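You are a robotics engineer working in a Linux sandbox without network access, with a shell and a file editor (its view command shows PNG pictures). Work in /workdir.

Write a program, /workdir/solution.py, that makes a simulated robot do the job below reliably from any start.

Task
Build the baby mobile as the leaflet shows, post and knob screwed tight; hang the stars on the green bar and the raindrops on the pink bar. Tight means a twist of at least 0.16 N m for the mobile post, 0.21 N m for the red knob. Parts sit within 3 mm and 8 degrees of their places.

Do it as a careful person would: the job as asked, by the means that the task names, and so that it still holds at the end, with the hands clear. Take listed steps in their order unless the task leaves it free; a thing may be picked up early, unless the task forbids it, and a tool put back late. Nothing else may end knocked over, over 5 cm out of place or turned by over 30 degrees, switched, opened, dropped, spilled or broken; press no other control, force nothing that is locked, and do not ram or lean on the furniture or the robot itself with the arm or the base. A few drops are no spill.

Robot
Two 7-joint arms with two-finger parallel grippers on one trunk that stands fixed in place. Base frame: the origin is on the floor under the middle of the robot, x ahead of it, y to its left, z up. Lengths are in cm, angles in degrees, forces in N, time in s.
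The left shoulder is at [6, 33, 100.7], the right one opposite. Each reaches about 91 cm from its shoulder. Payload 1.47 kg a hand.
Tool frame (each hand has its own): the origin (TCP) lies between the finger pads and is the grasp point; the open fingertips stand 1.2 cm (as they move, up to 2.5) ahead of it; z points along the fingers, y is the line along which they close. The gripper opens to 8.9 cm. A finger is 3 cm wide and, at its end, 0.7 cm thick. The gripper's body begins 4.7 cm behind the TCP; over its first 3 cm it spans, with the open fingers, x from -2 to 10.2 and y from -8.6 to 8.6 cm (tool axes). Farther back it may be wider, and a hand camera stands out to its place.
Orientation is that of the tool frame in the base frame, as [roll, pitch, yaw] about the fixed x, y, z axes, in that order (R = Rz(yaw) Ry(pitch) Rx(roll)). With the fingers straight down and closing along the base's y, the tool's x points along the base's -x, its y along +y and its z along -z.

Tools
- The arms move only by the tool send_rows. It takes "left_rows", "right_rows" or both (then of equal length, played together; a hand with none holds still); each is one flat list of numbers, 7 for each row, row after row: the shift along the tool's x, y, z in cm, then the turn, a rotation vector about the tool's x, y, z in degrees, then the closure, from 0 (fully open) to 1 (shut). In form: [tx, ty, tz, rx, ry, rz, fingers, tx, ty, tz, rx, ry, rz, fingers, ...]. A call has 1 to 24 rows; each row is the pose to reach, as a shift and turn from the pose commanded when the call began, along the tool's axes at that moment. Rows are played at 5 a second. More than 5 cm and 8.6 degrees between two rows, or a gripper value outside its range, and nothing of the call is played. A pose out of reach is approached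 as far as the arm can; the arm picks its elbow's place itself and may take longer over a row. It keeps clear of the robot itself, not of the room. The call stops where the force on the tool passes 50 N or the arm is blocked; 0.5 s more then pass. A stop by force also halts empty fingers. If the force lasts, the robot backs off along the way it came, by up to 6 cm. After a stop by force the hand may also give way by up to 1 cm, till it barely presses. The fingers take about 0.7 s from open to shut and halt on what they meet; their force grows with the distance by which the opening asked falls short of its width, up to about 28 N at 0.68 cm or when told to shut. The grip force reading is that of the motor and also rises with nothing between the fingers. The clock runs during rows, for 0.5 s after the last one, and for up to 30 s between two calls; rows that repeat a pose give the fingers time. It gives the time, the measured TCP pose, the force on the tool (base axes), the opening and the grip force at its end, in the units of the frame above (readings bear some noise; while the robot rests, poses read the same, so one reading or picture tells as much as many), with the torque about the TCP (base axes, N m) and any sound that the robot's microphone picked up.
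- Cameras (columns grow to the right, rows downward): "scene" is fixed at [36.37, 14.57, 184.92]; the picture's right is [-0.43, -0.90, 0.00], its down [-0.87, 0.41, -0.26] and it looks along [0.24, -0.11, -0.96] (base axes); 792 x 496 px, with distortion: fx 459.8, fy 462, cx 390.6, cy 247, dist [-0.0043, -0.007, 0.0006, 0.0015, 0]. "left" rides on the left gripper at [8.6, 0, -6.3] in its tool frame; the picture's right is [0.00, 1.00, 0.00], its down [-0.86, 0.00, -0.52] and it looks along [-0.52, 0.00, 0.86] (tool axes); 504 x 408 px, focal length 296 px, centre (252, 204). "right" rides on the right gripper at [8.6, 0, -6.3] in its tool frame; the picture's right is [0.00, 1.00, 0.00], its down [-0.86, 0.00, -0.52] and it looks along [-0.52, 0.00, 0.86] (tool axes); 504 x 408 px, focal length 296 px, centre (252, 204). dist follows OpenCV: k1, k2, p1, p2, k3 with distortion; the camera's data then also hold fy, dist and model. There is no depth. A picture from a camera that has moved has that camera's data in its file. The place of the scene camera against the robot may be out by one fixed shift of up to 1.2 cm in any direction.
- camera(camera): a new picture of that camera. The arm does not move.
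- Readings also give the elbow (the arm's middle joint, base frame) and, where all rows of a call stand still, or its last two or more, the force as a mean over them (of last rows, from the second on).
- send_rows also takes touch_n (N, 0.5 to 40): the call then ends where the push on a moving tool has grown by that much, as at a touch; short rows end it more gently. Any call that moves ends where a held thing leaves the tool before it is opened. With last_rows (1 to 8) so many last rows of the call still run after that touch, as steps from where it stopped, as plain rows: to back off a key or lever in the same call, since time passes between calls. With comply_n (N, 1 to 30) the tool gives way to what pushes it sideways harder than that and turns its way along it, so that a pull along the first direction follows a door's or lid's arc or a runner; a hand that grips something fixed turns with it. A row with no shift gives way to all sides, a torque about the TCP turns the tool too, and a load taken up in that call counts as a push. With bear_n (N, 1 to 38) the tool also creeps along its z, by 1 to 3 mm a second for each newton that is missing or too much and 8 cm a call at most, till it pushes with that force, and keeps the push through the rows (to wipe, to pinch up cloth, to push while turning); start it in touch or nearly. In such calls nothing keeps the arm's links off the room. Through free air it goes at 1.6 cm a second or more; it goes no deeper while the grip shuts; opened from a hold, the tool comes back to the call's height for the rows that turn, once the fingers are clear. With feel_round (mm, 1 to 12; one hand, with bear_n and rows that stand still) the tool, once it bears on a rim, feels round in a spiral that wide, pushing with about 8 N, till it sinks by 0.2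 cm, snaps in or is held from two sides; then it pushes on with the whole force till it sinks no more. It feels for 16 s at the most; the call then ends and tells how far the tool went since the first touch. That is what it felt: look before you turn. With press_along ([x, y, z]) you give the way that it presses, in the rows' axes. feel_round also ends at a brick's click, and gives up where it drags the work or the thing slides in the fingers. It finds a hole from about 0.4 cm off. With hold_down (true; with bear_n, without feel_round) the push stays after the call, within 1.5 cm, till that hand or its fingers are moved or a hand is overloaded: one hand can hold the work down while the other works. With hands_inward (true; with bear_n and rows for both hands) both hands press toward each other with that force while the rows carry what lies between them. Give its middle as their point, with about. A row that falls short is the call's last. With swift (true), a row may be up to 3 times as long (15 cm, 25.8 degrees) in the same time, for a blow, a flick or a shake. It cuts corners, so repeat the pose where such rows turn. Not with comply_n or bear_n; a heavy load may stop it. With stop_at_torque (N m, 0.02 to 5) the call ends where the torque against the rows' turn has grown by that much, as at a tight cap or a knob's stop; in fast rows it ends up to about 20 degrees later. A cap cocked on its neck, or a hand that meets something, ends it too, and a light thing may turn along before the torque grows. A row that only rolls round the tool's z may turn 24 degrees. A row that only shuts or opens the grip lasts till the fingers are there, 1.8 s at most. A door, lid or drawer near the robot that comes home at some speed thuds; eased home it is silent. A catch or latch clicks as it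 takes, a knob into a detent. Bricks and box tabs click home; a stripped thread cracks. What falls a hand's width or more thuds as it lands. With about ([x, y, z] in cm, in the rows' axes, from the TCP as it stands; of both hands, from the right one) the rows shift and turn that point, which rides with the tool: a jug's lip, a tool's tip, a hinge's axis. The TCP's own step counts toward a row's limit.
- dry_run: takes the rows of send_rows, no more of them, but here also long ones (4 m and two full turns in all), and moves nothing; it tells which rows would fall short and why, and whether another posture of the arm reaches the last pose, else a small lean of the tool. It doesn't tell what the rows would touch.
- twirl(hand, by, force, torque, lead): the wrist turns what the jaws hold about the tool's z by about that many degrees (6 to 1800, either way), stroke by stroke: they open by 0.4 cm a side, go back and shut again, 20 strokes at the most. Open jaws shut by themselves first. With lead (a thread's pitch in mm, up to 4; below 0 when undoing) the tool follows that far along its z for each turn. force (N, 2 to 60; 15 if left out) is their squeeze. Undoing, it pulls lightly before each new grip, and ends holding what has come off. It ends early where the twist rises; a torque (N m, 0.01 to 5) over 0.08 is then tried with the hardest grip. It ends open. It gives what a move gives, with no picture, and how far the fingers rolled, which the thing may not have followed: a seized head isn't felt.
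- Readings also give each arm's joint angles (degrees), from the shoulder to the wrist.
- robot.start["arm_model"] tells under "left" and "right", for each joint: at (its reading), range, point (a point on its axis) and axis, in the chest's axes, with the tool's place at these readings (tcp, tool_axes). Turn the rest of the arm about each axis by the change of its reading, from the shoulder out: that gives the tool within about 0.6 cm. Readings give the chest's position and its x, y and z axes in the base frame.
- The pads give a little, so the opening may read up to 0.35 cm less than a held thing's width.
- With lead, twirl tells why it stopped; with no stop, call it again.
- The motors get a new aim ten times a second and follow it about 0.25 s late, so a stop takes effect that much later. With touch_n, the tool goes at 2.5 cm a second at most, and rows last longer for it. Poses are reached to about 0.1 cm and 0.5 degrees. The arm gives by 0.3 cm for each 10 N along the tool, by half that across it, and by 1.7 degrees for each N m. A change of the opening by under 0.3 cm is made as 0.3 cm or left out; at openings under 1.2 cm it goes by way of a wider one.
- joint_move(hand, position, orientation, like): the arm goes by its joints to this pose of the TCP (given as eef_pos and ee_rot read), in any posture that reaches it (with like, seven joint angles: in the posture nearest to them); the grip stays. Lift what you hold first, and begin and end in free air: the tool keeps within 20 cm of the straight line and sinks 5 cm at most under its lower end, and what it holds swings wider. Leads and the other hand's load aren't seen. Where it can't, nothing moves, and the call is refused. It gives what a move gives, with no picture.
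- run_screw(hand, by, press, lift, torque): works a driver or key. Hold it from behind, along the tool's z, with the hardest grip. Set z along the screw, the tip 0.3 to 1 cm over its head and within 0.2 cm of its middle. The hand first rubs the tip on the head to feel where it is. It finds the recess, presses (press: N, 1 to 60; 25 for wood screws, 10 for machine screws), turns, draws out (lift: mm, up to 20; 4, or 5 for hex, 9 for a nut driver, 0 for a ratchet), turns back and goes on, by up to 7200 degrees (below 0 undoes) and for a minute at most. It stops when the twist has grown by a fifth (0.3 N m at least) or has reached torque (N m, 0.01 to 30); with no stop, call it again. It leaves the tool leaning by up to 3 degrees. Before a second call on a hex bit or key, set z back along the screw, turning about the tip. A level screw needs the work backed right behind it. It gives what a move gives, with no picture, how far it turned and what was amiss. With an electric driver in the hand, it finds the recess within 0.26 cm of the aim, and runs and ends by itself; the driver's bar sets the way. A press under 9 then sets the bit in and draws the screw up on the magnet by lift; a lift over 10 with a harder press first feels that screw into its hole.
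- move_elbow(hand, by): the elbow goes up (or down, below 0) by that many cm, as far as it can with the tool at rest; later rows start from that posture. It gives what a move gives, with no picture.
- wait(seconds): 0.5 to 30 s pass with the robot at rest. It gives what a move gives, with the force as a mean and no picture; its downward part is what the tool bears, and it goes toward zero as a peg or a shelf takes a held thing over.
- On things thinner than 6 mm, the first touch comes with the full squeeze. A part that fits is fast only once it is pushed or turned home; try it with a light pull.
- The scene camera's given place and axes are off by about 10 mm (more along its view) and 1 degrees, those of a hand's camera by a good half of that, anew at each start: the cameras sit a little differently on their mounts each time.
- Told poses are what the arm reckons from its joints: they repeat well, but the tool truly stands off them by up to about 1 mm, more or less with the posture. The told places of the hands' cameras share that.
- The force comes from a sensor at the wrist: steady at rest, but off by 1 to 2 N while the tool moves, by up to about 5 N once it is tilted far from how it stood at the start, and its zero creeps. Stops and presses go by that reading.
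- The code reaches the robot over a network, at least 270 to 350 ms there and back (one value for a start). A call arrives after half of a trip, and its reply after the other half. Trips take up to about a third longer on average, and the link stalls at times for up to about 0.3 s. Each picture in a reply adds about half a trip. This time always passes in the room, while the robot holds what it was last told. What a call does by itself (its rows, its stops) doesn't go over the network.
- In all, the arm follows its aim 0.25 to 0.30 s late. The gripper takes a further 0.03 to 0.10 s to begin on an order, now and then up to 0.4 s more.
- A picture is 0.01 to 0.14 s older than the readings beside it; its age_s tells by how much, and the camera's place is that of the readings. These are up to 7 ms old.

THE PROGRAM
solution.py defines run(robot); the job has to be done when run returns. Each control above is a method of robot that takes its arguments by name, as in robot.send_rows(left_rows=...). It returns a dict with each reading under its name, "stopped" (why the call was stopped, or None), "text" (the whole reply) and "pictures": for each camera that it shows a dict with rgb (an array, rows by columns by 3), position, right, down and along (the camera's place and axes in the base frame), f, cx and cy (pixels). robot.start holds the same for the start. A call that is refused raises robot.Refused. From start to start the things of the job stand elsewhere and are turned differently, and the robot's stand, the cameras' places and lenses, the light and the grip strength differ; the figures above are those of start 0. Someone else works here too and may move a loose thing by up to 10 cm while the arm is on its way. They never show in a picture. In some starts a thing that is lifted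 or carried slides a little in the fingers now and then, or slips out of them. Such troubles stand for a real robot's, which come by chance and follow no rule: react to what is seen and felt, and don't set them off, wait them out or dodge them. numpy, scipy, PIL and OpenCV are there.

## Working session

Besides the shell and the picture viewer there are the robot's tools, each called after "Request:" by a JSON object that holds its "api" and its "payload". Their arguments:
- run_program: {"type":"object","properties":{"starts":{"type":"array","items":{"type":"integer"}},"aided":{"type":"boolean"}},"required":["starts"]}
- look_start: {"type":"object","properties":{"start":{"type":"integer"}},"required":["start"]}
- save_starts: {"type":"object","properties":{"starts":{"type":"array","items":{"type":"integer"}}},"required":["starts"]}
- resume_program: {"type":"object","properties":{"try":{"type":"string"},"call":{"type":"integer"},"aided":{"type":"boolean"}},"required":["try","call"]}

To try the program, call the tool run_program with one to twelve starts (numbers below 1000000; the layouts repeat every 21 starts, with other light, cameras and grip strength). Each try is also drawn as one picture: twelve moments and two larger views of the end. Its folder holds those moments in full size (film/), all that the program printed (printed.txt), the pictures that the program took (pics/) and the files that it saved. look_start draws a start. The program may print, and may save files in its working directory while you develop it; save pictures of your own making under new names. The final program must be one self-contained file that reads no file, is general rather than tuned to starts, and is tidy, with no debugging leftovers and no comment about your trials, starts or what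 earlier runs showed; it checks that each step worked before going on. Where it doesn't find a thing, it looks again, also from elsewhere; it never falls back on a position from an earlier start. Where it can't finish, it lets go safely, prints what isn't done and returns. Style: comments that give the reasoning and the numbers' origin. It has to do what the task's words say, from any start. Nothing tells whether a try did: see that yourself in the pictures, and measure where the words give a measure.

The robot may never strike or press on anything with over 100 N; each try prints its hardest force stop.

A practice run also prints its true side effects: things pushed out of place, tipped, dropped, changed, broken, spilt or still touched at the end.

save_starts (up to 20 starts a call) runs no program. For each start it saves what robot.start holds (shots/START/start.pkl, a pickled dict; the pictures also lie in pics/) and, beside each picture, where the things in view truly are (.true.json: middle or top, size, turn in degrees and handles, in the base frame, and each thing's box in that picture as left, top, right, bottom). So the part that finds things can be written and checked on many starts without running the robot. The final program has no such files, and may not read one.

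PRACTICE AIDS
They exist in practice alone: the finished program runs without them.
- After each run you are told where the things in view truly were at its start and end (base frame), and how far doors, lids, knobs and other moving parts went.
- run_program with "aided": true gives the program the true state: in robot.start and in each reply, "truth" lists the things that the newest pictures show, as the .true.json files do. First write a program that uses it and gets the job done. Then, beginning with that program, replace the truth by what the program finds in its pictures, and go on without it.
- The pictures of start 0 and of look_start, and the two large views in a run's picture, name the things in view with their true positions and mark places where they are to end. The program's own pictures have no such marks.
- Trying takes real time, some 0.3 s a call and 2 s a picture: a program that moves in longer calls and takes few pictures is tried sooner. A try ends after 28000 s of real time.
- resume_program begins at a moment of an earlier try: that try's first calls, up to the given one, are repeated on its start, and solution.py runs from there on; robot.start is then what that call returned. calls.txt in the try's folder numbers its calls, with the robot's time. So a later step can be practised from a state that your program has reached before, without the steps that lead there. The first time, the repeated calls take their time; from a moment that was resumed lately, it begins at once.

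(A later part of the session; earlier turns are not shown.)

```bash
cd /workdir; cat m/2_vision.py
```

```text
# ---------------------------------------------------------------- pictures

# Hue (middle, half-width) and the saturation at which a colour starts and is sure, once the table
# has been balanced to grey. Pink is washed out to pale lilac where the light glances off it.
HUES = {'wood': (34, 13, 0.22, 0.38), 'yellow': (50, 9, 0.30, 0.50), 'green': (120, 30, 0.15, 0.35),
        'blue': (205, 20, 0.22, 0.42), 'pink': (325, 26, 0.08, 0.25), 'red': (2, 11, 0.35, 0.58)}


def tint(colour, rgb):
    """How much each pixel looks like that colour, from 0 to 1; the table is (1, 1, 1)."""
    hue, saturation, value = np.moveaxis(cv2.cvtColor(rgb, cv2.COLOR_RGB2HSV), -1, 0)
    if colour in HUES:
        middle, width, faint, sure = HUES[colour]
        return (ramp(np.abs(wrap(hue - middle)), width + 5, width - 3)
                * ramp(saturation, faint, sure) * ramp(value, 0.1, 0.25))
    if colour == 'ink':
        return ramp(saturation, 0.25, 0.45)
    if colour == 'black':
        return ramp(value, 0.7, 0.3)
    if colour == 'grey':
        return ramp(saturation, 0.2, 0.1) * ramp(value, 0.3, 0.5) * ramp(value, 1.45, 1.25)
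    # Upright paper catches less light than the white drum's top.
    return ramp(saturation, 0.3, 0.2) * ramp(value, 1.03, 1.2 if colour == 'paper' else 1.4)


def in_work_area(points, nearest=40, farthest=115, spread=72):
    """Whether points lie in the sector ahead of the robot where its table can be."""
    distance = norm(points[..., :2])
    return (distance > nearest) & (distance < farthest) & (np.abs(heading(points)) < spread)


class Camera:
    """A camera's pose in the frame that carries it: as told, and a correction that is fitted."""

    def __init__(self, picture, carrier=np.eye(4)):
        self.told = inverse(carrier) @ frame(picture['along'], picture['right'], picture['position'])
        self.error = np.eye(4)


class View:
    """One picture, with the pose of the tool that took it and that tool's fingers."""

    def __init__(self, picture, camera, tool=np.eye(4), fingers=()):
        self.camera, self.tool, self.fingers = camera, tool, list(fingers)
        self.matrix = np.array([[picture['f'], 0, picture['cx'] - 0.5],
                                [0, picture.get('fy', picture['f']), picture['cy'] - 0.5], [0, 0, 1]])
        self.rgb = picture['rgb'].astype(np.float32)
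        if 'dist' in picture:
            self.rgb = cv2.undistort(self.rgb, self.matrix, np.asarray(picture['dist']))
        self.size = np.array(self.rgb.shape[1::-1])
        self.rgb /= np.float32(self.table_colour())

    def without_fingers(self):
        view = copy.copy(self)
        view.fingers = []
        return view

    def table_colour(self):
        """The grey table shows this picture's colour cast and exposure."""
        pixels = np.mgrid[:self.size[0]:4, :self.size[1]:4].reshape(2, -1).T
        rays, eye = self.rays(pixels) @ self.pose[:3, :3].T, place(self.pose)
        spots = eye + rays * ((TABLE - eye[2]) / np.minimum(rays[:, 2:], -1e-3))
        on_table = in_work_area(spots, 58, 95, 55)
        colours = self.rgb[pixels[:, 1], pixels[:, 0]][on_table if on_table.mean() > 0.1 else ...]
        colours = np.vstack([colours[colours.min(1) > 45], (128, 128, 128)])
        hues, cast = colours / colours.mean(1, keepdims=True), np.ones(3)
        for spread in (0.25, 0.12, 0.06):
            distance = norm(hues - cast)
            grey = distance <= max(spread, distance.min())
            cast = np.median(hues[grey], 0)
        return cast * np.median(colours[grey].mean(1))

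    @property
    def pose(self):
        return self.tool @ self.camera.told @ self.camera.error

    def pixels(self, local):
        """Pixels of points in the camera's frame; those behind it land outside the picture."""
        scaled = local / np.maximum(local[..., 2:], 1e-3)
        return np.where(local[..., 2:] > 1, (scaled @ self.matrix.T)[..., :2], -1e4)

    def project(self, points):
        return self.pixels(carry(inverse(self.pose), points))

    def rays(self, pixels):
        """Rays in the camera's frame, each of depth 1."""
        return np.c_[pixels, np.ones(len(pixels))] @ inverse(self.matrix).T

    def inside(self, pixels, border=5):
        return ((pixels > border) & (pixels < self.size - 1 - border)).all(-1)

    def sample(self, layer, points):
        """A layer's values at the points' pixels; zero outside the picture."""
        column, row = np.moveaxis(np.clip(self.project(points) + 1.5, 0, self.size + 1).astype(int), -1, 0)
        return np.pad(layer, 1)[row, column]

    def uncovered(self, bodies):
        """1 for the pixels that show neither these bodies nor the fingers."""
        layer = np.ones(self.rgb.shape[:2], np.float32)
        for body in (*bodies, *self.fingers):
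            for piece in body.shape.pieces:
                local = carry(inverse(self.pose) @ body.seen_from(self), piece.corners)
                if local[:, 2].max() > 1.5:
                    pixels = self.pixels(np.maximum(local, (-np.inf, -np.inf, 1.5)))
                    cv2.fillConvexPoly(layer, cv2.convexHull(np.int32(pixels + 0.5)), 0)
        return layer

    def cast(self, pixels, bodies):
        """Depth and colour of the first piece along each pixel's ray."""
        rays = self.rays(pixels)
        depth, colour = np.full(len(rays), np.inf), np.full(len(rays), '', 'U8')
        for body in (*bodies, *self.fingers):
            to_body = inverse(body.seen_from(self)) @ self.pose
            eye, ways = place(to_body), rays @ to_body[:3, :3].T
            lines = unit(ways)

            def passing(solid):
                offset = solid.centre - eye
                return np.flatnonzero(offset @ offset - (lines @ offset) ** 2 < solid.radius ** 2)

            for piece in body.shape.pieces if len(passing(body.shape)) else ():
                near = passing(piece)
                slope = ways[near] @ piece.planes[:, :3].T + 1e-12
                reach = -(piece.planes[:, :3] @ eye + piece.planes[:, 3]) / slope
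                enter = np.where(slope < 0, reach, 0).max(1)
                hit = (enter < np.where(slope > 0, reach, np.inf).min(1)) & (enter < depth[near])
                depth[near[hit]], colour[near[hit]] = enter[hit], piece.colour
        return depth, colour


# ---------------------------------------------------------------- fitting outlines to edges

class Outline:
    """Points of a body's outline that a view should show, each with the colours on its two sides."""

    def __init__(self, view, body, others):
        self.view, self.body = view, body
        edges, colours = body.shape.edges, body.shape.edge_colours
        eye = np.r_[place(inverse(body.seen_from(view)) @ view.pose), 1]
        rim = ((edges[:, 9:13] @ eye > 0) != (edges[:, 13:17] @ eye > 0)) & (colours != 'mask')
        self.edges, inner = edges[rim], colours[rim]
        local, pixels, normals = self.projected()
        keep = np.flatnonzero(view.inside(pixels))
        keep = keep[thin(np.c_[pixels[keep], np.round(normals[keep]) * 2.5], 2.5)]
        depth, outer = view.cast(pixels[keep] + 1.5 * normals[keep], [body, *others])
        shown = (depth > local[keep, 2] - 0.3) & (outer != inner[keep]) & (outer != 'mask')
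        self.edges, self.inner, self.outer = self.edges[keep[shown]], inner[keep[shown]], outer[shown]

    def projected(self):
        """The points in the camera's frame, their pixels, and their outward normals in the picture."""
        pose = inverse(self.view.pose) @ self.body.seen_from(self.view)
        local = carry(pose, self.edges[:, :3])
        across = np.cross(local, self.edges[:, 3:6] @ pose[:3, :3].T)
        across *= np.sign(np.sum(across * (local - carry(pose, self.edges[:, 6:9])), 1))[:, None]
        return local, self.view.pixels(local), unit(across[:, :2])

    def search(self, reach):
        """Looks for each point's edge within reach (cm) along its normal.

        Returns the points, normals, offsets in pixels, and how convincing each edge is (0 to 1).
        """
        local, pixels, normals = self.projected()
        step = np.maximum(reach * self.view.matrix[0, 0] / np.maximum(local[:, 2], 1) / 12, 0.5)
        along = np.arange(-16, 17) * step[:, None]
        spots = (pixels[:, None] + along[..., None] * normals[:, None]).astype(np.float32)
        rgb = cv2.remap(self.view.rgb, spots[..., 0], spots[..., 1], cv2.INTER_LINEAR,
                        borderMode=cv2.BORDER_REPLICATE)
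        # Shading darkens a part's side and the table at its foot, so hue tells more than brightness.
        hues = 1.5 * rgb / (rgb.mean(-1, keepdims=True) + 0.5)
        signal = np.where(np.isin(self.inner, list(HUES))[:, None, None], hues, rgb)
        change = norm(signal[:, 5:-3] - signal[:, 3:-5])
        # The right edge has the part's colour on its inner side only; a hole, on its outer side.
        fits = np.full(change.shape, 0.7)
        for colour in {*self.inner, *self.outer} & {*HUES, 'white', 'paper', 'black'}:
            score = tint(colour, rgb)
            drop = score[:, :-8] - score[:, 8:]
            fits[self.inner == colour] = drop[self.inner == colour]
            mouth = (self.inner == 'hole') & (self.outer == colour)
            fits[mouth] = 0.5 - 0.5 * drop[mouth]
        merit = np.sqrt(change) * (np.maximum(fits, 0) + 0.15)
        best = (merit * (1 - 0.5 * np.linspace(-1, 1, 25) ** 2)).argmax(1)
        rows = np.arange(len(best))
        window = np.clip(best[:, None] + np.arange(-2, 3), 0, 24)
        weights = change[rows[:, None], window] ** 4 + 1e-12
        offset = ((weights * window).sum(1) / weights.sum(1) - 12) * step
        return local, normals, offset, ramp(merit[rows, best], 0.05, 0.25)


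class Fit(namedtuple('Fit', 'body good bad')):
    """A fitted body, and how many of its outline points do and do not lie on an edge."""

    @property
    def support(self):
        return self.good / (self.good + self.bad + 5)

    @property
    def worth(self):
        """For comparing fits of one thing: few misses tell more than many hits."""
        return self.good ** 0.5 * self.support ** 3


# How far a pose may well be off: three shifts, and three turns about the body's middle.
FIXED = (1e-4,) * 6
LEVEL = (1, 1, 1e-4, 1e-4, 1e-4, 15)  # on the table, as it lay before
LYING = (1, 1, 0.1, 0.7, 0.7, 15)     # on the table
LEANING = (1.5, 1.5, 1, 12, 12, 15)   # on some other part
GRIPPED = (0.6, 0.1, 0.5, 2, 8, 2)    # between the pads, in the tool's axes
STANDING = (1, 1, 0.1, 0.3, 0.3, 10)  # the mobile
UPRIGHT = (1, 1, 0.3, 0.3, 0.3, 1)    # a screw on its stud


def fit(bodies, slacks, views, others=(), reaches=(1.2, 0.6, 0.3, 0.15), camera=None):
    """Moves the bodies' outlines onto the edges in the views, by robust least squares.

    Returns a Fit for each body and leaves the given ones as they are. A camera that is given
    has its error fitted too.
    """
    first, bodies = bodies, [body.at(body.pose) for body in bodies]
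    slack = np.r_[np.ravel(slacks), (0.6, 0.6, 0.6, 0.7, 0.7, 0.7) if camera else FIXED]
    for reach in reaches:
        outlines = [(k, Outline(view, body, [b for b in (*bodies, *others) if b is not body]))
                    for k, body in enumerate(bodies) for view in views]
        for _ in range(3):
            pairs = [(b.middle - a.middle, b.pose @ inverse(a.pose)) for a, b in zip(first, bodies)]
            error = camera.error if camera else np.eye(4)
            moved = np.concatenate([np.r_[offset, rotation_vector(turned)]
                                    for offset, turned in pairs + [(place(error), error)]])
            matrix, vector = np.diag(slack ** -2.0), -moved / slack ** 2
            good, bad = np.zeros((2, len(bodies)))
            for k, outline in outlines:
                if not len(outline.edges):
                    continue
                view, body = outline.view, bodies[k]
                local, normals, offset, merit = outline.search(reach)
                scale = view.matrix[0, 0] / np.maximum(local[:, 2], 1)
                pull = np.c_[normals, -np.sum(normals * local[:, :2], 1) / local[:, 2]] * scale[:, None]
                to_camera = inverse(view.pose) @ body.seen_from(view) @ inverse(body.pose)
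                lever = local - carry(to_camera, body.middle[None])
                rows = np.zeros((len(local), len(slack)))
                rows[:, 6 * k:6 * k + 3] = pull @ to_camera[:3, :3]
                rows[:, 6 * k + 3:6 * k + 6] = np.radians(np.cross(lever, pull) @ to_camera[:3, :3])
                rows[:, -6:] = -np.c_[pull, np.radians(np.cross(local, pull))]
                # Neighbouring points share their errors, so each counts as if it were 2 px off.
                spread = 0.7 + 0.35 * reach * scale
                weight = merit / (1 + (offset / spread) ** 2) ** 2 / (1.3 + spread) ** 2
                matrix += rows.T @ (rows * weight[:, None])
                vector += rows.T @ (offset * weight)
                agree = merit * ramp(np.abs(offset) - 0.04 * scale, 2.0, 1.0)
                good[k] += agree.sum()
                bad[k] += (1 - agree).sum()
            steps = np.linalg.solve(matrix, vector).reshape(-1, 6)
            for body, step in zip(bodies, steps):
                body.pose = shift(step[:3]) @ swing(body.pose, body.middle, step[3:])
            if camera:
                camera.error = camera.error @ shift(steps[-1, :3]) @ turn(steps[-1, 3:])
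    return [Fit(*values) for values in zip(bodies, good, bad)]


def refit(body, views, others, reaches=(1.2, 0.6, 0.3, 0.15)):
    """Fits a loose body flat on the table, or on something else if the edges clearly say so."""
    flat = body.laid_flat()
    result, = fit([flat], [LYING], views, others, reaches)
    if result.support < 0.9 and abs(flat.middle[2] - body.middle[2]) > 0.2:
        raised, = fit([body], [LYING], views, others, reaches)
        result = raised if raised.worth > 1.1 * result.worth else result
    if result.support < 0.9 and len(views) > 1:
        leaning, = fit([body], [LEANING], views, others, (2.0, *reaches))
        if leaning.worth > 1.25 * result.worth and leaning.support > 0.7 and leaning.body.height > -0.25:
            return leaning
    return result


# ---------------------------------------------------------------- finding things

def probes(shape, rest):
    """Points on the top of a resting shape, and points on the table around it."""
    skin = carry(rest, np.vstack([0.85 * p.skin + 0.15 * p.centre for p in shape.pieces
                                  if p.colour == shape.colour]))
    inner = skin[skin[:, 2] > 0.3 * skin[:, 2].max()]
    footprint = carry(rest, shape.skin) * (X + Y)
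    cell = max(0.7, shape.radius / 8)
    around = grid(shape.radius + 2 * cell, 0.4)
    outer = around[np.abs(cKDTree(footprint).query(around)[0] - 1.3 * cell) < 0.2]
    return inner[thin(inner, cell)], outer[thin(outer, 1.5 * cell)] + 0.5 * Z


def guesses(view, shape, others, spots):
    """(score, pose) for ways the shape may lie on the spots: its colour on it, grey round it."""
    shown = view.uncovered(others)
    own, grey = tint(shape.colour, view.rgb) * shown, tint('grey', view.rgb) * shown
    if shape.colour == 'wood':  # the parts are brighter than the table, the furniture's legs darker
        own *= ramp(view.rgb.max(-1), 0.2, 1.0)
    spots = spots[thin(spots, max(0.6, shape.radius / 12))]
    found = []
    for rest in shape.rests:
        inner, outer = probes(shape, rest)
        cross = carry(rest, shape.centre[None]) + 0.9 * np.array([X, Y, -X, -Y, 0 * Z])
        ring = carry(SPINS, np.array([(shape.radius + 1.5) * X]))[:, 0]
        near = spots[view.sample(own, spots[:, None] + cross).max(1) > 0.3]
        near = near[view.sample(grey, near[:, None] + ring).mean(1) > 0.12]
        upright = len(shape.twins) > 2 and abs(rest[2, 2]) > 0.9
        yaws = turns(Z, [0] if upright else np.arange(0, 360, np.clip(100 / shape.radius, 6, 30)))
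        scores = np.array([
            view.sample(1.5 * own - 0.5 * shown, near[:, None] + carry(yaw, inner)).mean(1)
            + view.sample(0.5 * grey - own, near[:, None] + carry(yaw, outer)).mean(1) for yaw in yaws])
        for _ in range(3 if len(near) else 0):
            j, i = np.unravel_index(scores.argmax(), scores.shape)
            found.append((scores[j, i], shift(near[i]) @ yaws[j] @ rest))
            scores[np.ix_(yaws[:, 0, :2] @ yaws[j, 0, :2] > 0, norm(near - near[i]) < shape.radius)] = -1
    return found


def leaflet_guesses(view, shape, others, spots):
    """Its paper is as pale as the robot's arms, so the leaflet is known by its printed pictures."""
    def on_sheet(*rows):  # (height, places across), read off a picture of it
        return np.array([(x, (z - 0.3) * LEAN, z) for z, xs in rows for x in xs])

    printed = on_sheet((19, (-17, -13)), (12.6, (-15, -5, 5, 15)), (9.7, (-15, -5, 5, 15)),
                       (6.3, (-10,)), (4.2, (9, 11)), (2.3, (-10,)))
    blank = on_sheet((2, (-19, -15, -4, 0, 4, 16, 19)), (5.5, (-19, -15, -4, 16, 19)))
    paper, grey = tint('paper', view.rgb) * view.uncovered(others), tint('grey', view.rgb)
    ink = cv2.dilate(tint('ink', view.rgb), np.ones((5, 5), np.uint8))
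    spots = spots[thin(spots, 1.0)]
    spots = spots[view.sample(paper, spots + 3 * Z) > 0.2]
    if not len(spots):
        return []
    poses = (shift(spots)[:, None] @ turns(Z, range(-160, -10, 3))).reshape(-1, 4, 4)
    scores = (view.sample(ink, carry(poses, printed)).mean(1)
              * view.sample(paper * (1 - ink), carry(poses, blank)).mean(1)
              * view.sample(grey, carry(poses, np.outer(range(-18, 19, 6), X) - 2 * Y)).mean(1))
    return [(scores.max() ** (1 / 3), poses[scores.argmax()])]


def locate(body, views, others, spots):
    """The best Fit of the body on any of the spots, or None if it is not in the views."""
    guess = leaflet_guesses if body.shape is LEAFLET else guesses
    found = [each for view in views for each in guess(view, body.shape, others, spots)]
    found.sort(key=lambda each: -each[0])
    best, most, rests = None, 0, []
    reaches = (max(1.2, body.shape.radius / 8), 1.0, 0.5, 0.15)
    for score, pose in found:
        rests.append(body.shape.rest_of(pose))
        if score > max(0.3, 0.6 * found[0][0]) and rests.count(rests[-1]) <= 4:
            result = refit(body.at(pose), views, others, reaches)
            # Some rests differ only in a hole or notch; the usual one wins unless the edges object.
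            worth = result.worth * score ** 0.5 * (1 if rests[-1] else 1.1)
            known = any(b.shape is body.shape and norm(b.middle - result.body.middle) < 2 for b in others)
            if result.support > 0.45 and worth > most and not known:
                best, most = result, worth
    return best


def table_sides(view, points):
    """Half-planes (a, b, c), with a x + b y + c < 0 on the table that the points rest on.

    Its top measures 130 x 72 cm. Each pair of sides is tried at every place round the points, and
    only what lies between all the well-marked pairs counts as table.
    """
    rgb = cv2.GaussianBlur(view.rgb, (0, 0), 0.8)

    def pairs(normal, width):
        along, across = points @ normal, points @ np.cross(Z, normal)
        offsets = np.arange(along.max() - width, along.min(), 0.4)
        line = np.outer(np.linspace(across.min(), across.max(), 60), np.cross(Z, normal)) + TABLE * Z
        marks = np.zeros(len(offsets))
        for side, outward in ((offsets, -0.8), (offsets + width, 0.8)) if len(offsets) else ():
            inner, outer, deep = (np.dstack([view.sample(rgb[..., c], line + np.outer(side + step, normal)[:, None])
                                             for c in range(3)]) for step in (-outward, outward, -4 * outward))
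            step = norm(inner - outer) - norm(inner - deep)  # the table itself is plain
            marks += (ramp(step, 0.02, 0.2) * tint('grey', inner) * outer.any(-1)).mean(1)
        return [(mark, [np.r_[-normal[:2], offset], np.r_[normal[:2], -offset - width]])
                for mark, offset in zip(marks, offsets)]

    def well_marked(found):
        best = max(mark for mark, _ in found)
        return np.vstack([sides for mark, sides in found if mark >= 0.9 * best - 0.08])

    long_sides = well_marked([pair for yaw in range(-60, 61) for pair in pairs(toward(yaw), 72)])
    return np.vstack([long_sides, well_marked(pairs(toward(heading(long_sides[1::2].mean(0)) + 90), 130))])
```

```bash
cd /workdir; cat m/3_arm.py
```

```text
# ---------------------------------------------------------------- arm kinematics

class Chain:
    """One arm's joints, in degrees, from the model that the robot gives at the start."""

    def __init__(self, start, side):
        model = start['arm_model'][side]
        chest, tool = shift(start['chest position']), shift(model['tcp'])
        chest[:3, :3] = np.transpose(start['chest axes'])
        tool[:3, :3] = np.transpose(model['tool_axes'])
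        self.tool = chest @ frame(tool[:3, 2], tool[:3, 0], place(tool))
        self.at, self.range = np.array(model['at']), np.array(model['range'])
        self.points = carry(chest, np.array(model['point']))
        self.axes = unit(np.array(model['axis']) @ chest[:3, :3].T)
        # With all joints at zero the arm stands straight up in the x-z plane.
        upright, points, axes = (part[0] for part in self.forward(np.zeros((1, 7))))
        self.shoulder = points[0]
        self.signs = np.sign(axes @ (Y + Z))
        links = np.diff(points[[0, 3, 4]], axis=0)
        self.lengths, self.slants = norm(links), np.arctan2(links[:, 0], links[:, 2])
        self.wrist_side, _, self.wrist_back = np.abs(place(upright) - points[4])

    def forward(self, joints):
        """Tool poses, joint points and joint axes for a stack of joint angles."""
        steps = turn(((joints - self.at)[..., None] * self.axes).reshape(-1, 3)).reshape(-1, 7, 4, 4)
        steps[..., :3, 3] = self.points - np.einsum('njab,jb->nja', steps[..., :3, :3], self.points)
        for j in range(1, 7):
            steps[:, j] = steps[:, j - 1] @ steps[:, j]
        points = np.einsum('njab,jb->nja', steps[..., :3, :3], self.points) + place(steps)
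        return steps[:, 6] @ self.tool, points, np.einsum('njab,jb->nja', steps[..., :3, :3], self.axes)

    def solve(self, poses):
        """Elbow-up joint angles for a stack of tool poses, and their strain (inf: out of reach)."""
        up, down = self.branch(poses, 1), self.branch(poses, -1)
        better = down[1] < up[1]
        return np.where(better[:, None], down[0], up[0]), np.where(better, down[1], up[1])

    def branch(self, poses, bend):
        """The wrist sits to the forearm's side of the tool's axis, so the two are found in turns."""
        along, (upper, fore) = poses[:, :3, 2], self.lengths
        back = place(poses) - self.wrist_back * along - self.shoulder
        forearm = unit(back) - 0.4 * Z
        for _ in range(6):
            side = -bend * unit(forearm - along * np.sum(forearm * along, 1, keepdims=True))
            wrist = back + self.wrist_side * side
            out, span = unit(wrist * (X + Y)), norm(wrist)
            elbow = np.arccos(np.clip((span ** 2 - upper ** 2 - fore ** 2) / (2 * upper * fore), -1, 1))
            lean = (np.arctan2(norm(wrist[:, :2]), wrist[:, 2])
                    - np.arctan2(fore * np.sin(elbow), upper + fore * np.cos(elbow)))
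            dip = (lean + elbow - self.slants[1])[:, None]
            before, forearm = forearm, out * np.sin(dip) + Z * np.cos(dip)
        hinge = np.cross(along, side)

        def roll(a, b, axis):
            return np.arctan2(np.sum(np.cross(a, b) * axis, 1), np.sum(a * b, 1))

        joints = np.degrees(np.column_stack([
            np.arctan2(out[:, 1], out[:, 0]), lean - self.slants[0], 0 * lean,
            elbow + self.slants[0] - self.slants[1], roll(np.cross(Z, out), hinge, forearm),
            roll(forearm, along, hinge), roll(-side, poses[:, :3, 0], along)])) * self.signs
        room = np.minimum(joints - self.range[:, 0], self.range[:, 1] - joints).min(1)
        elbow, wrist_turn, wrist_bend = np.degrees(elbow), np.abs(joints[:, 4]), np.abs(joints[:, 5])
        reached = (elbow > 12) & (room > 12) & (wrist_turn < 135) & (norm(forearm - before) < 0.02)
        # A straight elbow or wrist leaves the arm no way to make small corrections.
        strain = (2 * ramp(elbow, 40, 10) ** 2 + ramp(room, 40, 10) + ramp(wrist_bend, 35, 10)
                  + (wrist_turn / 110) ** 2 + (joints[:, 6] / 220) ** 2 + 0.5 * (bend < 0))
        return joints, np.where(reached, strain, np.inf)

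    def follow(self, poses, joints):
        """The joint angles by which the robot will track these rows, or None if it cannot.

        Like its controller, this takes the least joint motion from each row to the next.
        """
        path = []
        for pose in poses:
            before = joints
            for _ in range(8):
                now, points, axes = (part[0] for part in self.forward(joints[None]))
                error = np.r_[(place(pose) - place(now)) / 30,
                              np.radians(rotation_vector(pose @ inverse(now)))]
                if norm(error) < 2e-3:
                    break
                jacobian = np.vstack([np.cross(axes, place(now) - points).T / 30, axes.T])
                joints = joints + np.degrees(
                    jacobian.T @ np.linalg.solve(jacobian @ jacobian.T + 1e-3 * np.eye(6), error))
            room = np.minimum(joints - self.range[:, 0], self.range[:, 1] - joints).min()
            if norm(error) > 4e-3 or room < 2 or np.abs(joints - before).max() > 25:
                return None
            path.append(joints)

    def links(self, joints):
        """Balls along the forearm and wrist, for a stack of joint angles."""
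        points = self.forward(joints)[1]
        share = np.linspace(0, 1, 5)[:, None]
        return points[:, 3, None] * (1 - share) + points[:, 4, None] * share, np.full(5, 6.0)


def straight(start, goal, step=3.0, step_angle=7.0):
    """Rows along a straight line, with no more than these steps between them."""
    offset, vector = place(goal) - place(start), rotation_vector(goal @ inverse(start))
    count = int(max(norm(offset) / step, norm(vector) / step_angle)) + 1
    share = np.arange(1, count + 1)[:, None] / count
    poses = turn(share * vector) @ start
    poses[:, :3, 3] = place(start) + share * offset
    return poses


class Room:
    """What must not be touched: the table's plane and the skins of the given bodies."""

    FAR = 4.0  # larger gaps are all as good

    def __init__(self, bodies):
        points = [carry(b.pose, b.shape.skin) for b in bodies] + [np.zeros((1, 3))]
        self.tree = cKDTree(np.vstack(points))

    def gap(self, centres, radii, table=True):
        """For each set of balls, its least distance from anything."""
        distance = self.tree.query(centres, distance_upper_bound=np.max(radii) + self.FAR)[0]
        if table:
            distance = np.minimum(distance, centres[..., 2] - TABLE)
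        return np.minimum((distance - radii).min(-1), self.FAR)

    def hand_gap(self, poses, gap, table=True):
        balls = hand_balls(gap)
        return self.gap(carry(poses, balls[:, :3]), balls[:, 3], table)

    def body_gap(self, poses, shape, table=True):
        return self.gap(carry(poses, shape.skin[thin(shape.skin, 0.9)]), 0, table)


# ---------------------------------------------------------------- moving an arm

SPARE = 1.3  # how much wider than a part the fingers open


class Arm:
    """Moves one arm and keeps its latest readings."""

    def __init__(self, robot, side):
        self.robot, self.side = robot, side
        self.chain = Chain(robot.start, side)
        self.outward = np.sign(self.chain.shoulder[1])
        self.closure, self.held, self.parked = 0.0, None, False
        self.gripped = self.first_seen = None  # the held part's pose at first: as aimed, as fitted
        self.missed = []  # poses that it did not get to
        self.random = np.random.default_rng(0)
        self.read(robot.start)
        self.camera = Camera(robot.start['pictures'][side], self.pose)

    def read(self, reply):
        def reading(name):
            return np.array(reply[f'{self.side}_{name}'], float)

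        self.pose = shift(reading('eef_pos'))
        self.pose[:3, :3] = Rotation.from_euler('xyz', reading('ee_rot'), degrees=True).as_matrix()
        self.joints, self.gap = reading('joint angles'), float(reading('finger_gap'))
        self.force, self.torque = reading('contact_force'), reading('torque')

    def rest(self):
        self.read(self.robot.wait(seconds=0.5))

    def look(self):
        """A View from the hand, taken at rest so that picture and reading agree."""
        self.rest()
        picture = self.robot.camera(camera=self.side)['pictures'][self.side]
        fingers = [Body('finger', shape, shift((0, side * self.gap / 2, fingertip(self.gap))), self)
                   for shape, side in zip(FINGERS, (-1, 1))]
        return View(picture, self.camera, self.pose, fingers)

    def send(self, poses, **options):
        """Plays the poses as rows; tells why it stopped, if it did.

        Rows count from the measured pose, so each call also makes up for the last one's error.
        """
        for first in range(0, len(poses), 24):
            if first and not alike(self.pose, poses[first], 5, 8.6):  # the most that a row may step
                return 'it fell short'
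            steps = inverse(self.pose) @ np.array(poses[first:first + 24])
            rows = np.c_[place(steps), rotation_vector(steps), np.full(len(steps), self.closure)]
            reply = self.robot.send_rows(**{self.side + '_rows': rows.ravel().tolist()}, **options)
            self.read(reply)
            if self.held and self.gap < 0.3:
                lost = self.unload()
                lost.sure = False
                raise Trouble(f'the {lost.name} slipped out of the fingers')
            if reply['stopped']:
                return reply['stopped']
        return None

    def play(self, poses):
        self.parked = False
        stopped = self.send(poses)
        if stopped or norm(place(self.pose) - place(poses[-1])) > 1.0:
            self.missed.append(poses[-1])
            raise Trouble(f'the {self.side} arm did not arrive: {stopped or "out of reach"}')

    def line(self, goal, step=3.0, step_angle=7.0):
        self.play(straight(self.pose, goal, step, step_angle))

    def settle(self, goal):
        """Goes to a near pose as exactly as the readings can tell."""
        for _ in range(3):
            self.line(goal, 1.5, 5)
            if alike(goal, self.pose, 0.035, 0.16):
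                break

    def feel(self, goal, step=0.2, force=3.0):
        """Goes slowly toward the goal; True if it touched something on the way."""
        return bool(self.send(straight(self.pose, goal, step, 2), touch_n=force))

    def approach(self, goal):
        """Brings the empty fingers to a part, ready to stop should they meet something."""
        if not self.feel(goal, 0.4, 5):
            self.settle(goal)
        elif norm(place(goal) - place(self.pose)) > 0.4:
            self.missed.append(goal)
            raise Trouble(f'the {self.side} fingers met something')

    def fingers(self, gap):
        closure = float(np.clip(1 - gap / OPEN, 0, 1))
        if abs(closure - self.closure) > 0.01:
            self.closure = closure
            self.send([self.pose])

    def grip(self, width):
        """Shuts the fingers; True if they stop at that width. The pads give by up to 0.35 cm."""
        self.fingers(0)
        return -0.5 < self.gap - width < 0.3

    def let_go(self, back):
        """Opens a little and draws the fingers back along their length."""
        if self.closure == 1:
            self.fingers(self.gap + SPARE)
        self.line(self.pose @ shift(-back * Z), 1.5)

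    def unload(self):
        """Books the held body as lying where it is now."""
        body, self.held = self.held, None
        body.pose, body.holder = self.pose @ body.pose, None
        return body

    def upright(self, point, roll):
        """The tool pointing down at the point, rolled clockwise from the middle of the last joint."""
        pose = frame(-Z, point - self.chain.shoulder, point)
        return pose @ turn((roll + self.outward * self.chain.solve(pose[None])[0][0, 6]) * Z)

    def roll_to(self, goal, angle):
        """Rolls the empty hand by that angle about its own axis, and ends at the goal."""
        self.play(goal @ turns(Z, np.linspace(-angle, 0, int(abs(angle) / 20) + 2)))
        self.settle(goal)

    def clearance(self, room, poses, joints):
        """The least distance of hand, forearm and load from anything, for each pose."""
        gaps = np.minimum(room.hand_gap(poses, self.gap), room.gap(*self.chain.links(joints)))
        if self.held:
            gaps = np.minimum(gaps, room.body_gap(poses @ self.held.pose, self.held.shape))
        # The arm's own column stands under its shoulder; the hand is about 12 cm in radius.
        return np.minimum(gaps, norm((place(poses) - self.chain.shoulder)[:, :2]) - 22)

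    def rows_along(self, corners):
        """Evenly spaced rows, and their joint angles, along a polyline of joint angles."""
        joints = np.vstack([np.linspace(a, b, int(np.abs(b - a).max() / 2) + 2)
                            for a, b in zip(corners, corners[1:])])
        poses = self.chain.forward(joints)[0]
        steps = inverse(poses[:-1]) @ poses[1:]
        size = np.maximum(norm(place(steps)) / (3.0 if self.held else 4.0),
                          norm(rotation_vector(steps)) / 7.5)
        length = np.r_[0, np.cumsum(size)]
        marks = np.linspace(0, length[-1], int(length[-1]) + 2)
        joints = np.column_stack([np.interp(marks, length, column) for column in joints.T])
        return self.chain.forward(joints)[0], joints

    def doorways(self, pose, joints, count):
        """Joint angles at the pose or, ever more often, at a pose 10 cm back from it or over it."""
        ways = (Z, -pose[:3, 2], unit((self.chain.shoulder - place(pose)) * (X + Y)))
        paths = (self.chain.follow(straight(pose, shift(10 * way) @ pose), joints) for way in ways)
        ends = np.array([joints] + [path[-1] for path in paths if path is not None])
        far = self.random.random(count) < np.linspace(-0.2, 2, count)
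        return ends[far * self.random.integers(len(ends), size=count), None]

    def detours(self, goal, end, hazard, count=600):
        """Polylines of joint angles to the goal, over random corners; the cheapest first.

        hazard(points) is the price of carrying the load over those points.
        """
        first, last = self.doorways(self.pose, self.joints, count), self.doorways(goal, end, count)
        share = self.random.choice((0, 0.15, 0.35), (count, 2, 1)) * [[1], [-1]] + [[0], [1]]
        detour = self.random.normal((0, -14, 0, 6, 0, 0, 0), (14, 14, 0, 18, 0, 10, 0), (count, 2, 7))
        detour[..., 5] -= detour[..., 1] + detour[..., 3]  # the wrist keeps the tool's pitch
        detour *= (2.5 * np.linspace(0, 1, count) ** 1.3)[:, None, None]
        middle = np.clip(first + share * (last - first) + detour, *(self.chain.range + (8, -8)).T)
        corners = np.concatenate([0 * first + self.joints, first, middle, last, 0 * last + end], 1)
        halves = corners.repeat(2, 1)
        halves = (halves[:, 1:] + halves[:, :-1]) / 2
        points = place(self.chain.forward(halves.reshape(-1, 7))[0]).reshape(count, -1, 3)
        price = norm(np.diff(points, axis=1)).sum(1) + 0.1 * norm(np.diff(corners, axis=1)).sum(1)
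        if self.held:
            price += hazard(points).sum(1)
        return corners[np.argsort(price)]

    def route(self, goal, room, hazard):
        """Rows to the goal that keep clear of the room, or None."""
        (end,), (strain,) = self.chain.solve(goal[None])
        if strain == np.inf:
            return None
        at_ends = self.clearance(room, np.array([self.pose, goal]), np.array([self.joints, end]))
        for margin in (2.5, 1.8, 1.2, 1.2):  # the arm cuts corners by about 1 cm
            for way in self.detours(goal, end, hazard):
                poses, joints = self.rows_along(way)
                poses[-1] = goal
                gone = np.r_[0, np.cumsum(norm(np.diff(place(poses), axis=0)))]
                need = np.minimum(margin, np.minimum(at_ends[0] + gone / 8,
                                                     at_ends[1] + (gone[-1] - gone) / 8) - 0.25)
                if (self.clearance(room, poses, joints) < need).any():
                    continue
                joints = self.chain.follow(poses, self.joints)
                if joints is not None and room.gap(*self.chain.links(joints)).min() > 0.5:
                    return poses[1:]
        return None

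    def strain(self, poses):
        """The price of each pose for this arm; poses like one that it has missed cost more."""
        strain = self.chain.solve(poses)[1]
        for missed in self.missed:
            parallel = norm((poses - missed)[:, :3, :3]).max(1) < 0.4
            strain += 3 * (parallel & (norm(place(poses) - place(missed)) < 12))
        return strain

    def park(self):
        """Also takes the elbow-up posture that all plans assume; rows slowly drift away from it."""
        joints = self.chain.solve(self.parking[None])[0][0]
        if np.abs(joints - self.joints).max() > 8:
            angles = Rotation.from_matrix(self.parking[:3, :3]).as_euler('xyz', degrees=True)
            self.read(self.robot.joint_move(hand=self.side, position=place(self.parking).tolist(),
                                            orientation=angles.tolist(), like=joints.tolist()))
        self.parked = True

    @property
    def parking(self):
        """Beside the work, high over the table, the camera facing away from the robot."""
        return frame(-Z, X + 0.8 * self.outward * Y, self.chain.shoulder + (27, 23 * self.outward, 3))
```

```bash
cd /workdir; cat m/4_bench.py
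```

```text
# ---------------------------------------------------------------- knowing where things are

SPOTS = grid(115, 0.6)[in_work_area(grid(115, 0.6))] + TABLE * Z
CLOSE = 0.55  # the share of an outline that has to lie on edges for a fit to be believed


class Bench:
    """The two arms, and what is known about the things on the table."""

    def __init__(self, robot):
        self.robot = robot
        self.arms = [Arm(robot, 'left'), Arm(robot, 'right')]
        self.scene_camera = Camera(robot.start['pictures']['scene'])
        self.leaflet, self.mobile = Body('leaflet', LEAFLET), Body('foot', FOOT)
        self.post, self.drum, self.knob = Body('post', POST), Body('drum', DRUM), Body('knob', KNOB)
        self.green, self.pink = Body('green bar', GREEN), Body('pink bar', PINK)
        # Large things come first, so that small ones are not sought in their colours.
        self.bodies = [self.leaflet, self.mobile, self.green, self.pink, self.post,
                       Body('star', STAR), Body('star', STAR), Body('raindrop', RAINDROP),
                       Body('raindrop', RAINDROP), self.knob, self.drum]
        self.table = None
        self.hung = {}  # ornament: seat

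    def others(self, *bodies):
        return [b for b in self.bodies if b.pose is not None and not b.holder and b not in bodies]

    def hiding(self, body):
        """All that may hide the body from a hand's camera."""
        return self.others(body) + [a.held for a in self.arms if a.held and a.held is not body]

    def free_seats(self, shape):
        return [seat for seat in PLACES[shape] if not any(np.allclose(seat, s) for s in self.hung.values())]

    def off_table(self, points):
        """How far points are outside the part of the table that is known to be there."""
        return (points[..., :2] @ self.table[:, :2].T + self.table[:, 2]).max(-1)

    def hazard(self, points):
        """A price for having a part over these points: what falls off the table is lost for good."""
        return np.maximum(self.off_table(points) + 8, 0)

    def nearest_arm(self, point):
        return min(self.arms, key=lambda arm: level_distance(arm.chain.shoulder, point))

    # ------------------------------------------------------------ going places

    def go(self, arm, goal):
        """Moves an arm clear of everything, once the other one is out of its way."""
        for other in self.arms:
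            if other is not arm:
                self.park(other)
        self.travel(arm, goal)

    def travel(self, arm, goal):
        rows = arm.route(goal, Room(self.others()), self.hazard)
        if rows is None:
            arm.missed.append(goal)
            raise Trouble(f'the {arm.side} arm has no free way')
        arm.play(rows)
        if abs(arm.joints[2]) > 25:  # the elbow has swung out on the way
            arm.read(self.robot.move_elbow(hand=arm.side, by=15))

    def park(self, arm):
        if not arm.parked:
            self.travel(arm, arm.parking)
            arm.park()

    # ------------------------------------------------------------ looking

    def scene(self):
        return View(self.robot.camera(camera='scene')['pictures']['scene'], self.scene_camera)

    def sought(self, body, views, others, near=None, reach=15):
        """The best Fit of the body near a point or anywhere, or None."""
        spots = SPOTS if near is None else SPOTS[level_distance(SPOTS, near) < reach]
        if body is not self.mobile:
            if self.mobile.pose is not None:  # it may have fallen on the foot
                spots = spots + np.outer(level_distance(spots, place(self.mobile.pose)) < 6.5, 2.4 * Z)
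            return locate(body, views, others, spots)
        result = locate(Body('foot', FOOT), views, others, spots)
        if result is None or body.shape is FOOT:
            return result
        return self.turned(shift(place(result.body.pose) - place(body.pose)) @ body.pose, views, others)

    def turned(self, pose, views, others):
        """The best Fit of the mobile at this place, whichever way its bars point by now."""
        yaws = [0] if self.green in self.bodies else range(-90, 90, 15)
        return max((fit([self.mobile.at(each)], [STANDING], views, others, (2, 1, 0.5, 0.15))[0]
                    for each in pose @ turns(Z, yaws)), key=lambda each: each.worth)

    def believe(self, body, result, sure=True):
        """Takes over a fitted pose: for sure if the edges support it, else only as a hint."""
        if result is None or sure and result.support < CLOSE:
            return False
        body.pose, body.sure = result.body.pose, sure
        if body is self.mobile:
            body.pose = frame(Z, body.pose[:3, 0], place(body.pose) * (X + Y) + TABLE * Z)
        return True

    def survey(self):
        """Finds everything, and learns how the three cameras really sit."""
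        for arm in self.arms:
            arm.park()
            arm.fingers(OPEN)
        scene = self.scene()
        for body in self.bodies:
            self.believe(body, self.sought(body, [scene], self.others(body)), sure=False)
        views = [view for arm in self.arms for view in self.calibrate(arm)]
        for body in self.bodies[1:]:
            near = None if body.pose is None else body.middle
            nearest = views if near is None else sorted(
                views, key=lambda view: level_distance(place(view.tool), near))[:4]
            seen = [b for b in self.others(body) if b.sure or b is self.leaflet]
            self.believe(body, self.sought(body, nearest, seen, near, 7))
        seen = [body for body in self.bodies if body.sure]
        if len(seen) < 5:
            raise Trouble('too few parts are in sight')
        fit(seen, [FIXED] * len(seen), [scene], (), (4, 3, 2, 1.2, 0.6, 0.3), self.scene_camera)
        if not any(self.believe(self.leaflet, self.sought(self.leaflet, each, seen), sure=False)
                   for each in ([scene], views)):
            raise Trouble('the leaflet is not in sight')
        base = carry(self.leaflet.pose, np.array([(x, y, 0) for x in (-19, 19) for y in (2, 17)]))
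        self.table = table_sides(scene, np.vstack([base, *(body.middle for body in seen)]))

    def find_rest(self):
        """Seeks afresh what the hands have not seen yet; its first sighting may have been wrong."""
        rest = [body for body in self.bodies[1:] if not body.sure]
        for body in rest:
            body.pose = None
        for body in rest:
            self.find(body)

    def calibrate(self, arm):
        """Four views from one spot, a quarter roll apart.

        The camera's error turns with the hand while the parts stay put, so the fit can tell the
        two apart. The fingers, whose place is known, tie the camera to the tool.
        """
        middles = np.array([b.middle for b in self.others(self.leaflet)] + [65 * X])
        out = middles[np.argsort(level_distance(middles, arm.chain.shoulder))[:5]].mean(0)
        out = (out - arm.chain.shoulder) * (X + Y)
        spot = arm.chain.shoulder * (X + Y) + unit(out) * min(norm(out), 56) + (TABLE + 24) * Z
        self.go(arm, arm.upright(spot, -135))
        views = [arm.look()]
        for _ in range(3):
            arm.roll_to(arm.pose @ turn(90 * Z), 90)
            views.append(arm.look())
        fingers, bare = views[0].fingers, [view.without_fingers() for view in views]
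        fit(fingers, [FIXED] * 2, bare, (), (1.6, 1.2, 0.6, 0.3, 0.15), arm.camera)
        seen = []
        for body in self.others(self.leaflet):
            result = self.sought(body, views, seen + [b for b in self.others() if b is self.leaflet],
                                 body.middle, 7)
            seen += [result.body] if result else []
        slacks = [LEANING if body.shape is POST else LYING for body in seen]
        fit(seen + fingers, slacks + [FIXED] * 2, bare, camera=arm.camera)
        return views

    def refresh(self, view, *apart):
        """Checks that the things in view are where they were; someone may have moved one."""
        for body in self.others(*apart):
            if not view.inside(view.project(body.middle[None]))[0]:
                continue
            result, = fit([body], [LEVEL], [view], self.hiding(body), (0.6, 0.3, 0.15))
            if result.support > CLOSE or result.bad < 40 or body is self.leaflet:
                continue
            if not self.believe(body, self.sought(body, [view], self.hiding(body), body.middle)):
                self.believe(body, self.sought(body, [self.scene()], self.others(body), body.middle),
                             sure=False)

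    def sight(self, body, views):
        """Measures a loose body in close views; it is sought round its place if it is not there."""
        result = refit(body, views, self.hiding(body))
        if result.support < 0.8:  # it may even have moved between the views
            again = self.sought(body, views[-1:], self.hiding(body), body.middle)
            if again and again.support > result.support + 0.1:
                result = again
        if not self.believe(body, result):
            body.sure = False
            raise Trouble(f'the {body.name} is not where it was')

    def inspect(self, point):
        """Views of the point from two sides, by the nearer hand."""
        arm = self.nearest_arm(point)
        out = unit((point - arm.chain.shoulder) * (X + Y))
        ways = np.vstack([frame(out * np.sin(tilt) - Z * np.cos(tilt), out) @ turns(Z, range(0, 360, 30))
                          for tilt in np.radians((0, 20, 40))])
        rays = carry(ways @ arm.camera.told, np.outer((28, 36, 48), Z))
        poses = (shift(point - rays) @ ways[:, None]).reshape(-1, 4, 4)
        lines = point - place(poses @ arm.camera.told)
        # While the place of the post or of the mobile is in doubt, the hand stays above their height.
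        lowest = TABLE + (12 if self.post.sure and self.mobile.sure else 31)
        free = (Room(self.others()).hand_gap(poses, arm.gap) > 3) & (place(poses)[:, 2] > lowest)
        prices = np.where(free, arm.strain(poses) + norm(lines) / 15, np.inf)
        views = []
        for _ in range(2):
            best = prices.argmin()
            if prices[best] < np.inf:
                self.go(arm, poses[best])
                views.append(arm.look())
                prices += 3 * ramp(angle_between(lines, lines[best]), 45, 0)
        return views

    def find(self, body):
        """Looks from the scene camera, where the body was last, then all over the table."""
        for arm in self.arms:
            self.park(arm)
        hint = self.sought(body, [self.scene()], self.others(body))
        points = [b.middle for b in (hint and hint.body, body) if b and b.pose is not None]
        points = [point * (X + Y) + TABLE * Z for point in points]
        self.believe(body, hint, sure=False)
        points += [spot for spot in grid(100, 25) + TABLE * Z if self.off_table(spot) < 12]
        for point in points:
            views = self.inspect(point)
            results = [self.sought(body, views, self.others(body))] if views else []
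            if views and body is not self.mobile and level_distance(point, place(self.mobile.pose)) < 25:
                results += self.perched(body, views)
            # Chance matches with other things' edges are worth about 1.5, true ones 4 and more.
            results = [result for result in results if result and result.worth > 2.5]
            if self.believe(body, max(results, key=lambda result: result.worth, default=None)):
                return
        raise Trouble(f'the {body.name} is nowhere to be seen')

    def perched(self, body, views):
        """Fits of the body on the mobile, where it may have landed on or over its place."""
        yaws = range(-90, 90, 15) if body in (self.green, self.pink) else [0]
        return [fit([body.at(self.mobile.pose @ shift(height * Z) @ seat @ yaw)], [LEANING], views,
                    self.others(body))[0]
                for seat in self.free_seats(body.shape) for height in (0, 1.2) for yaw in turns(Z, yaws)]
```

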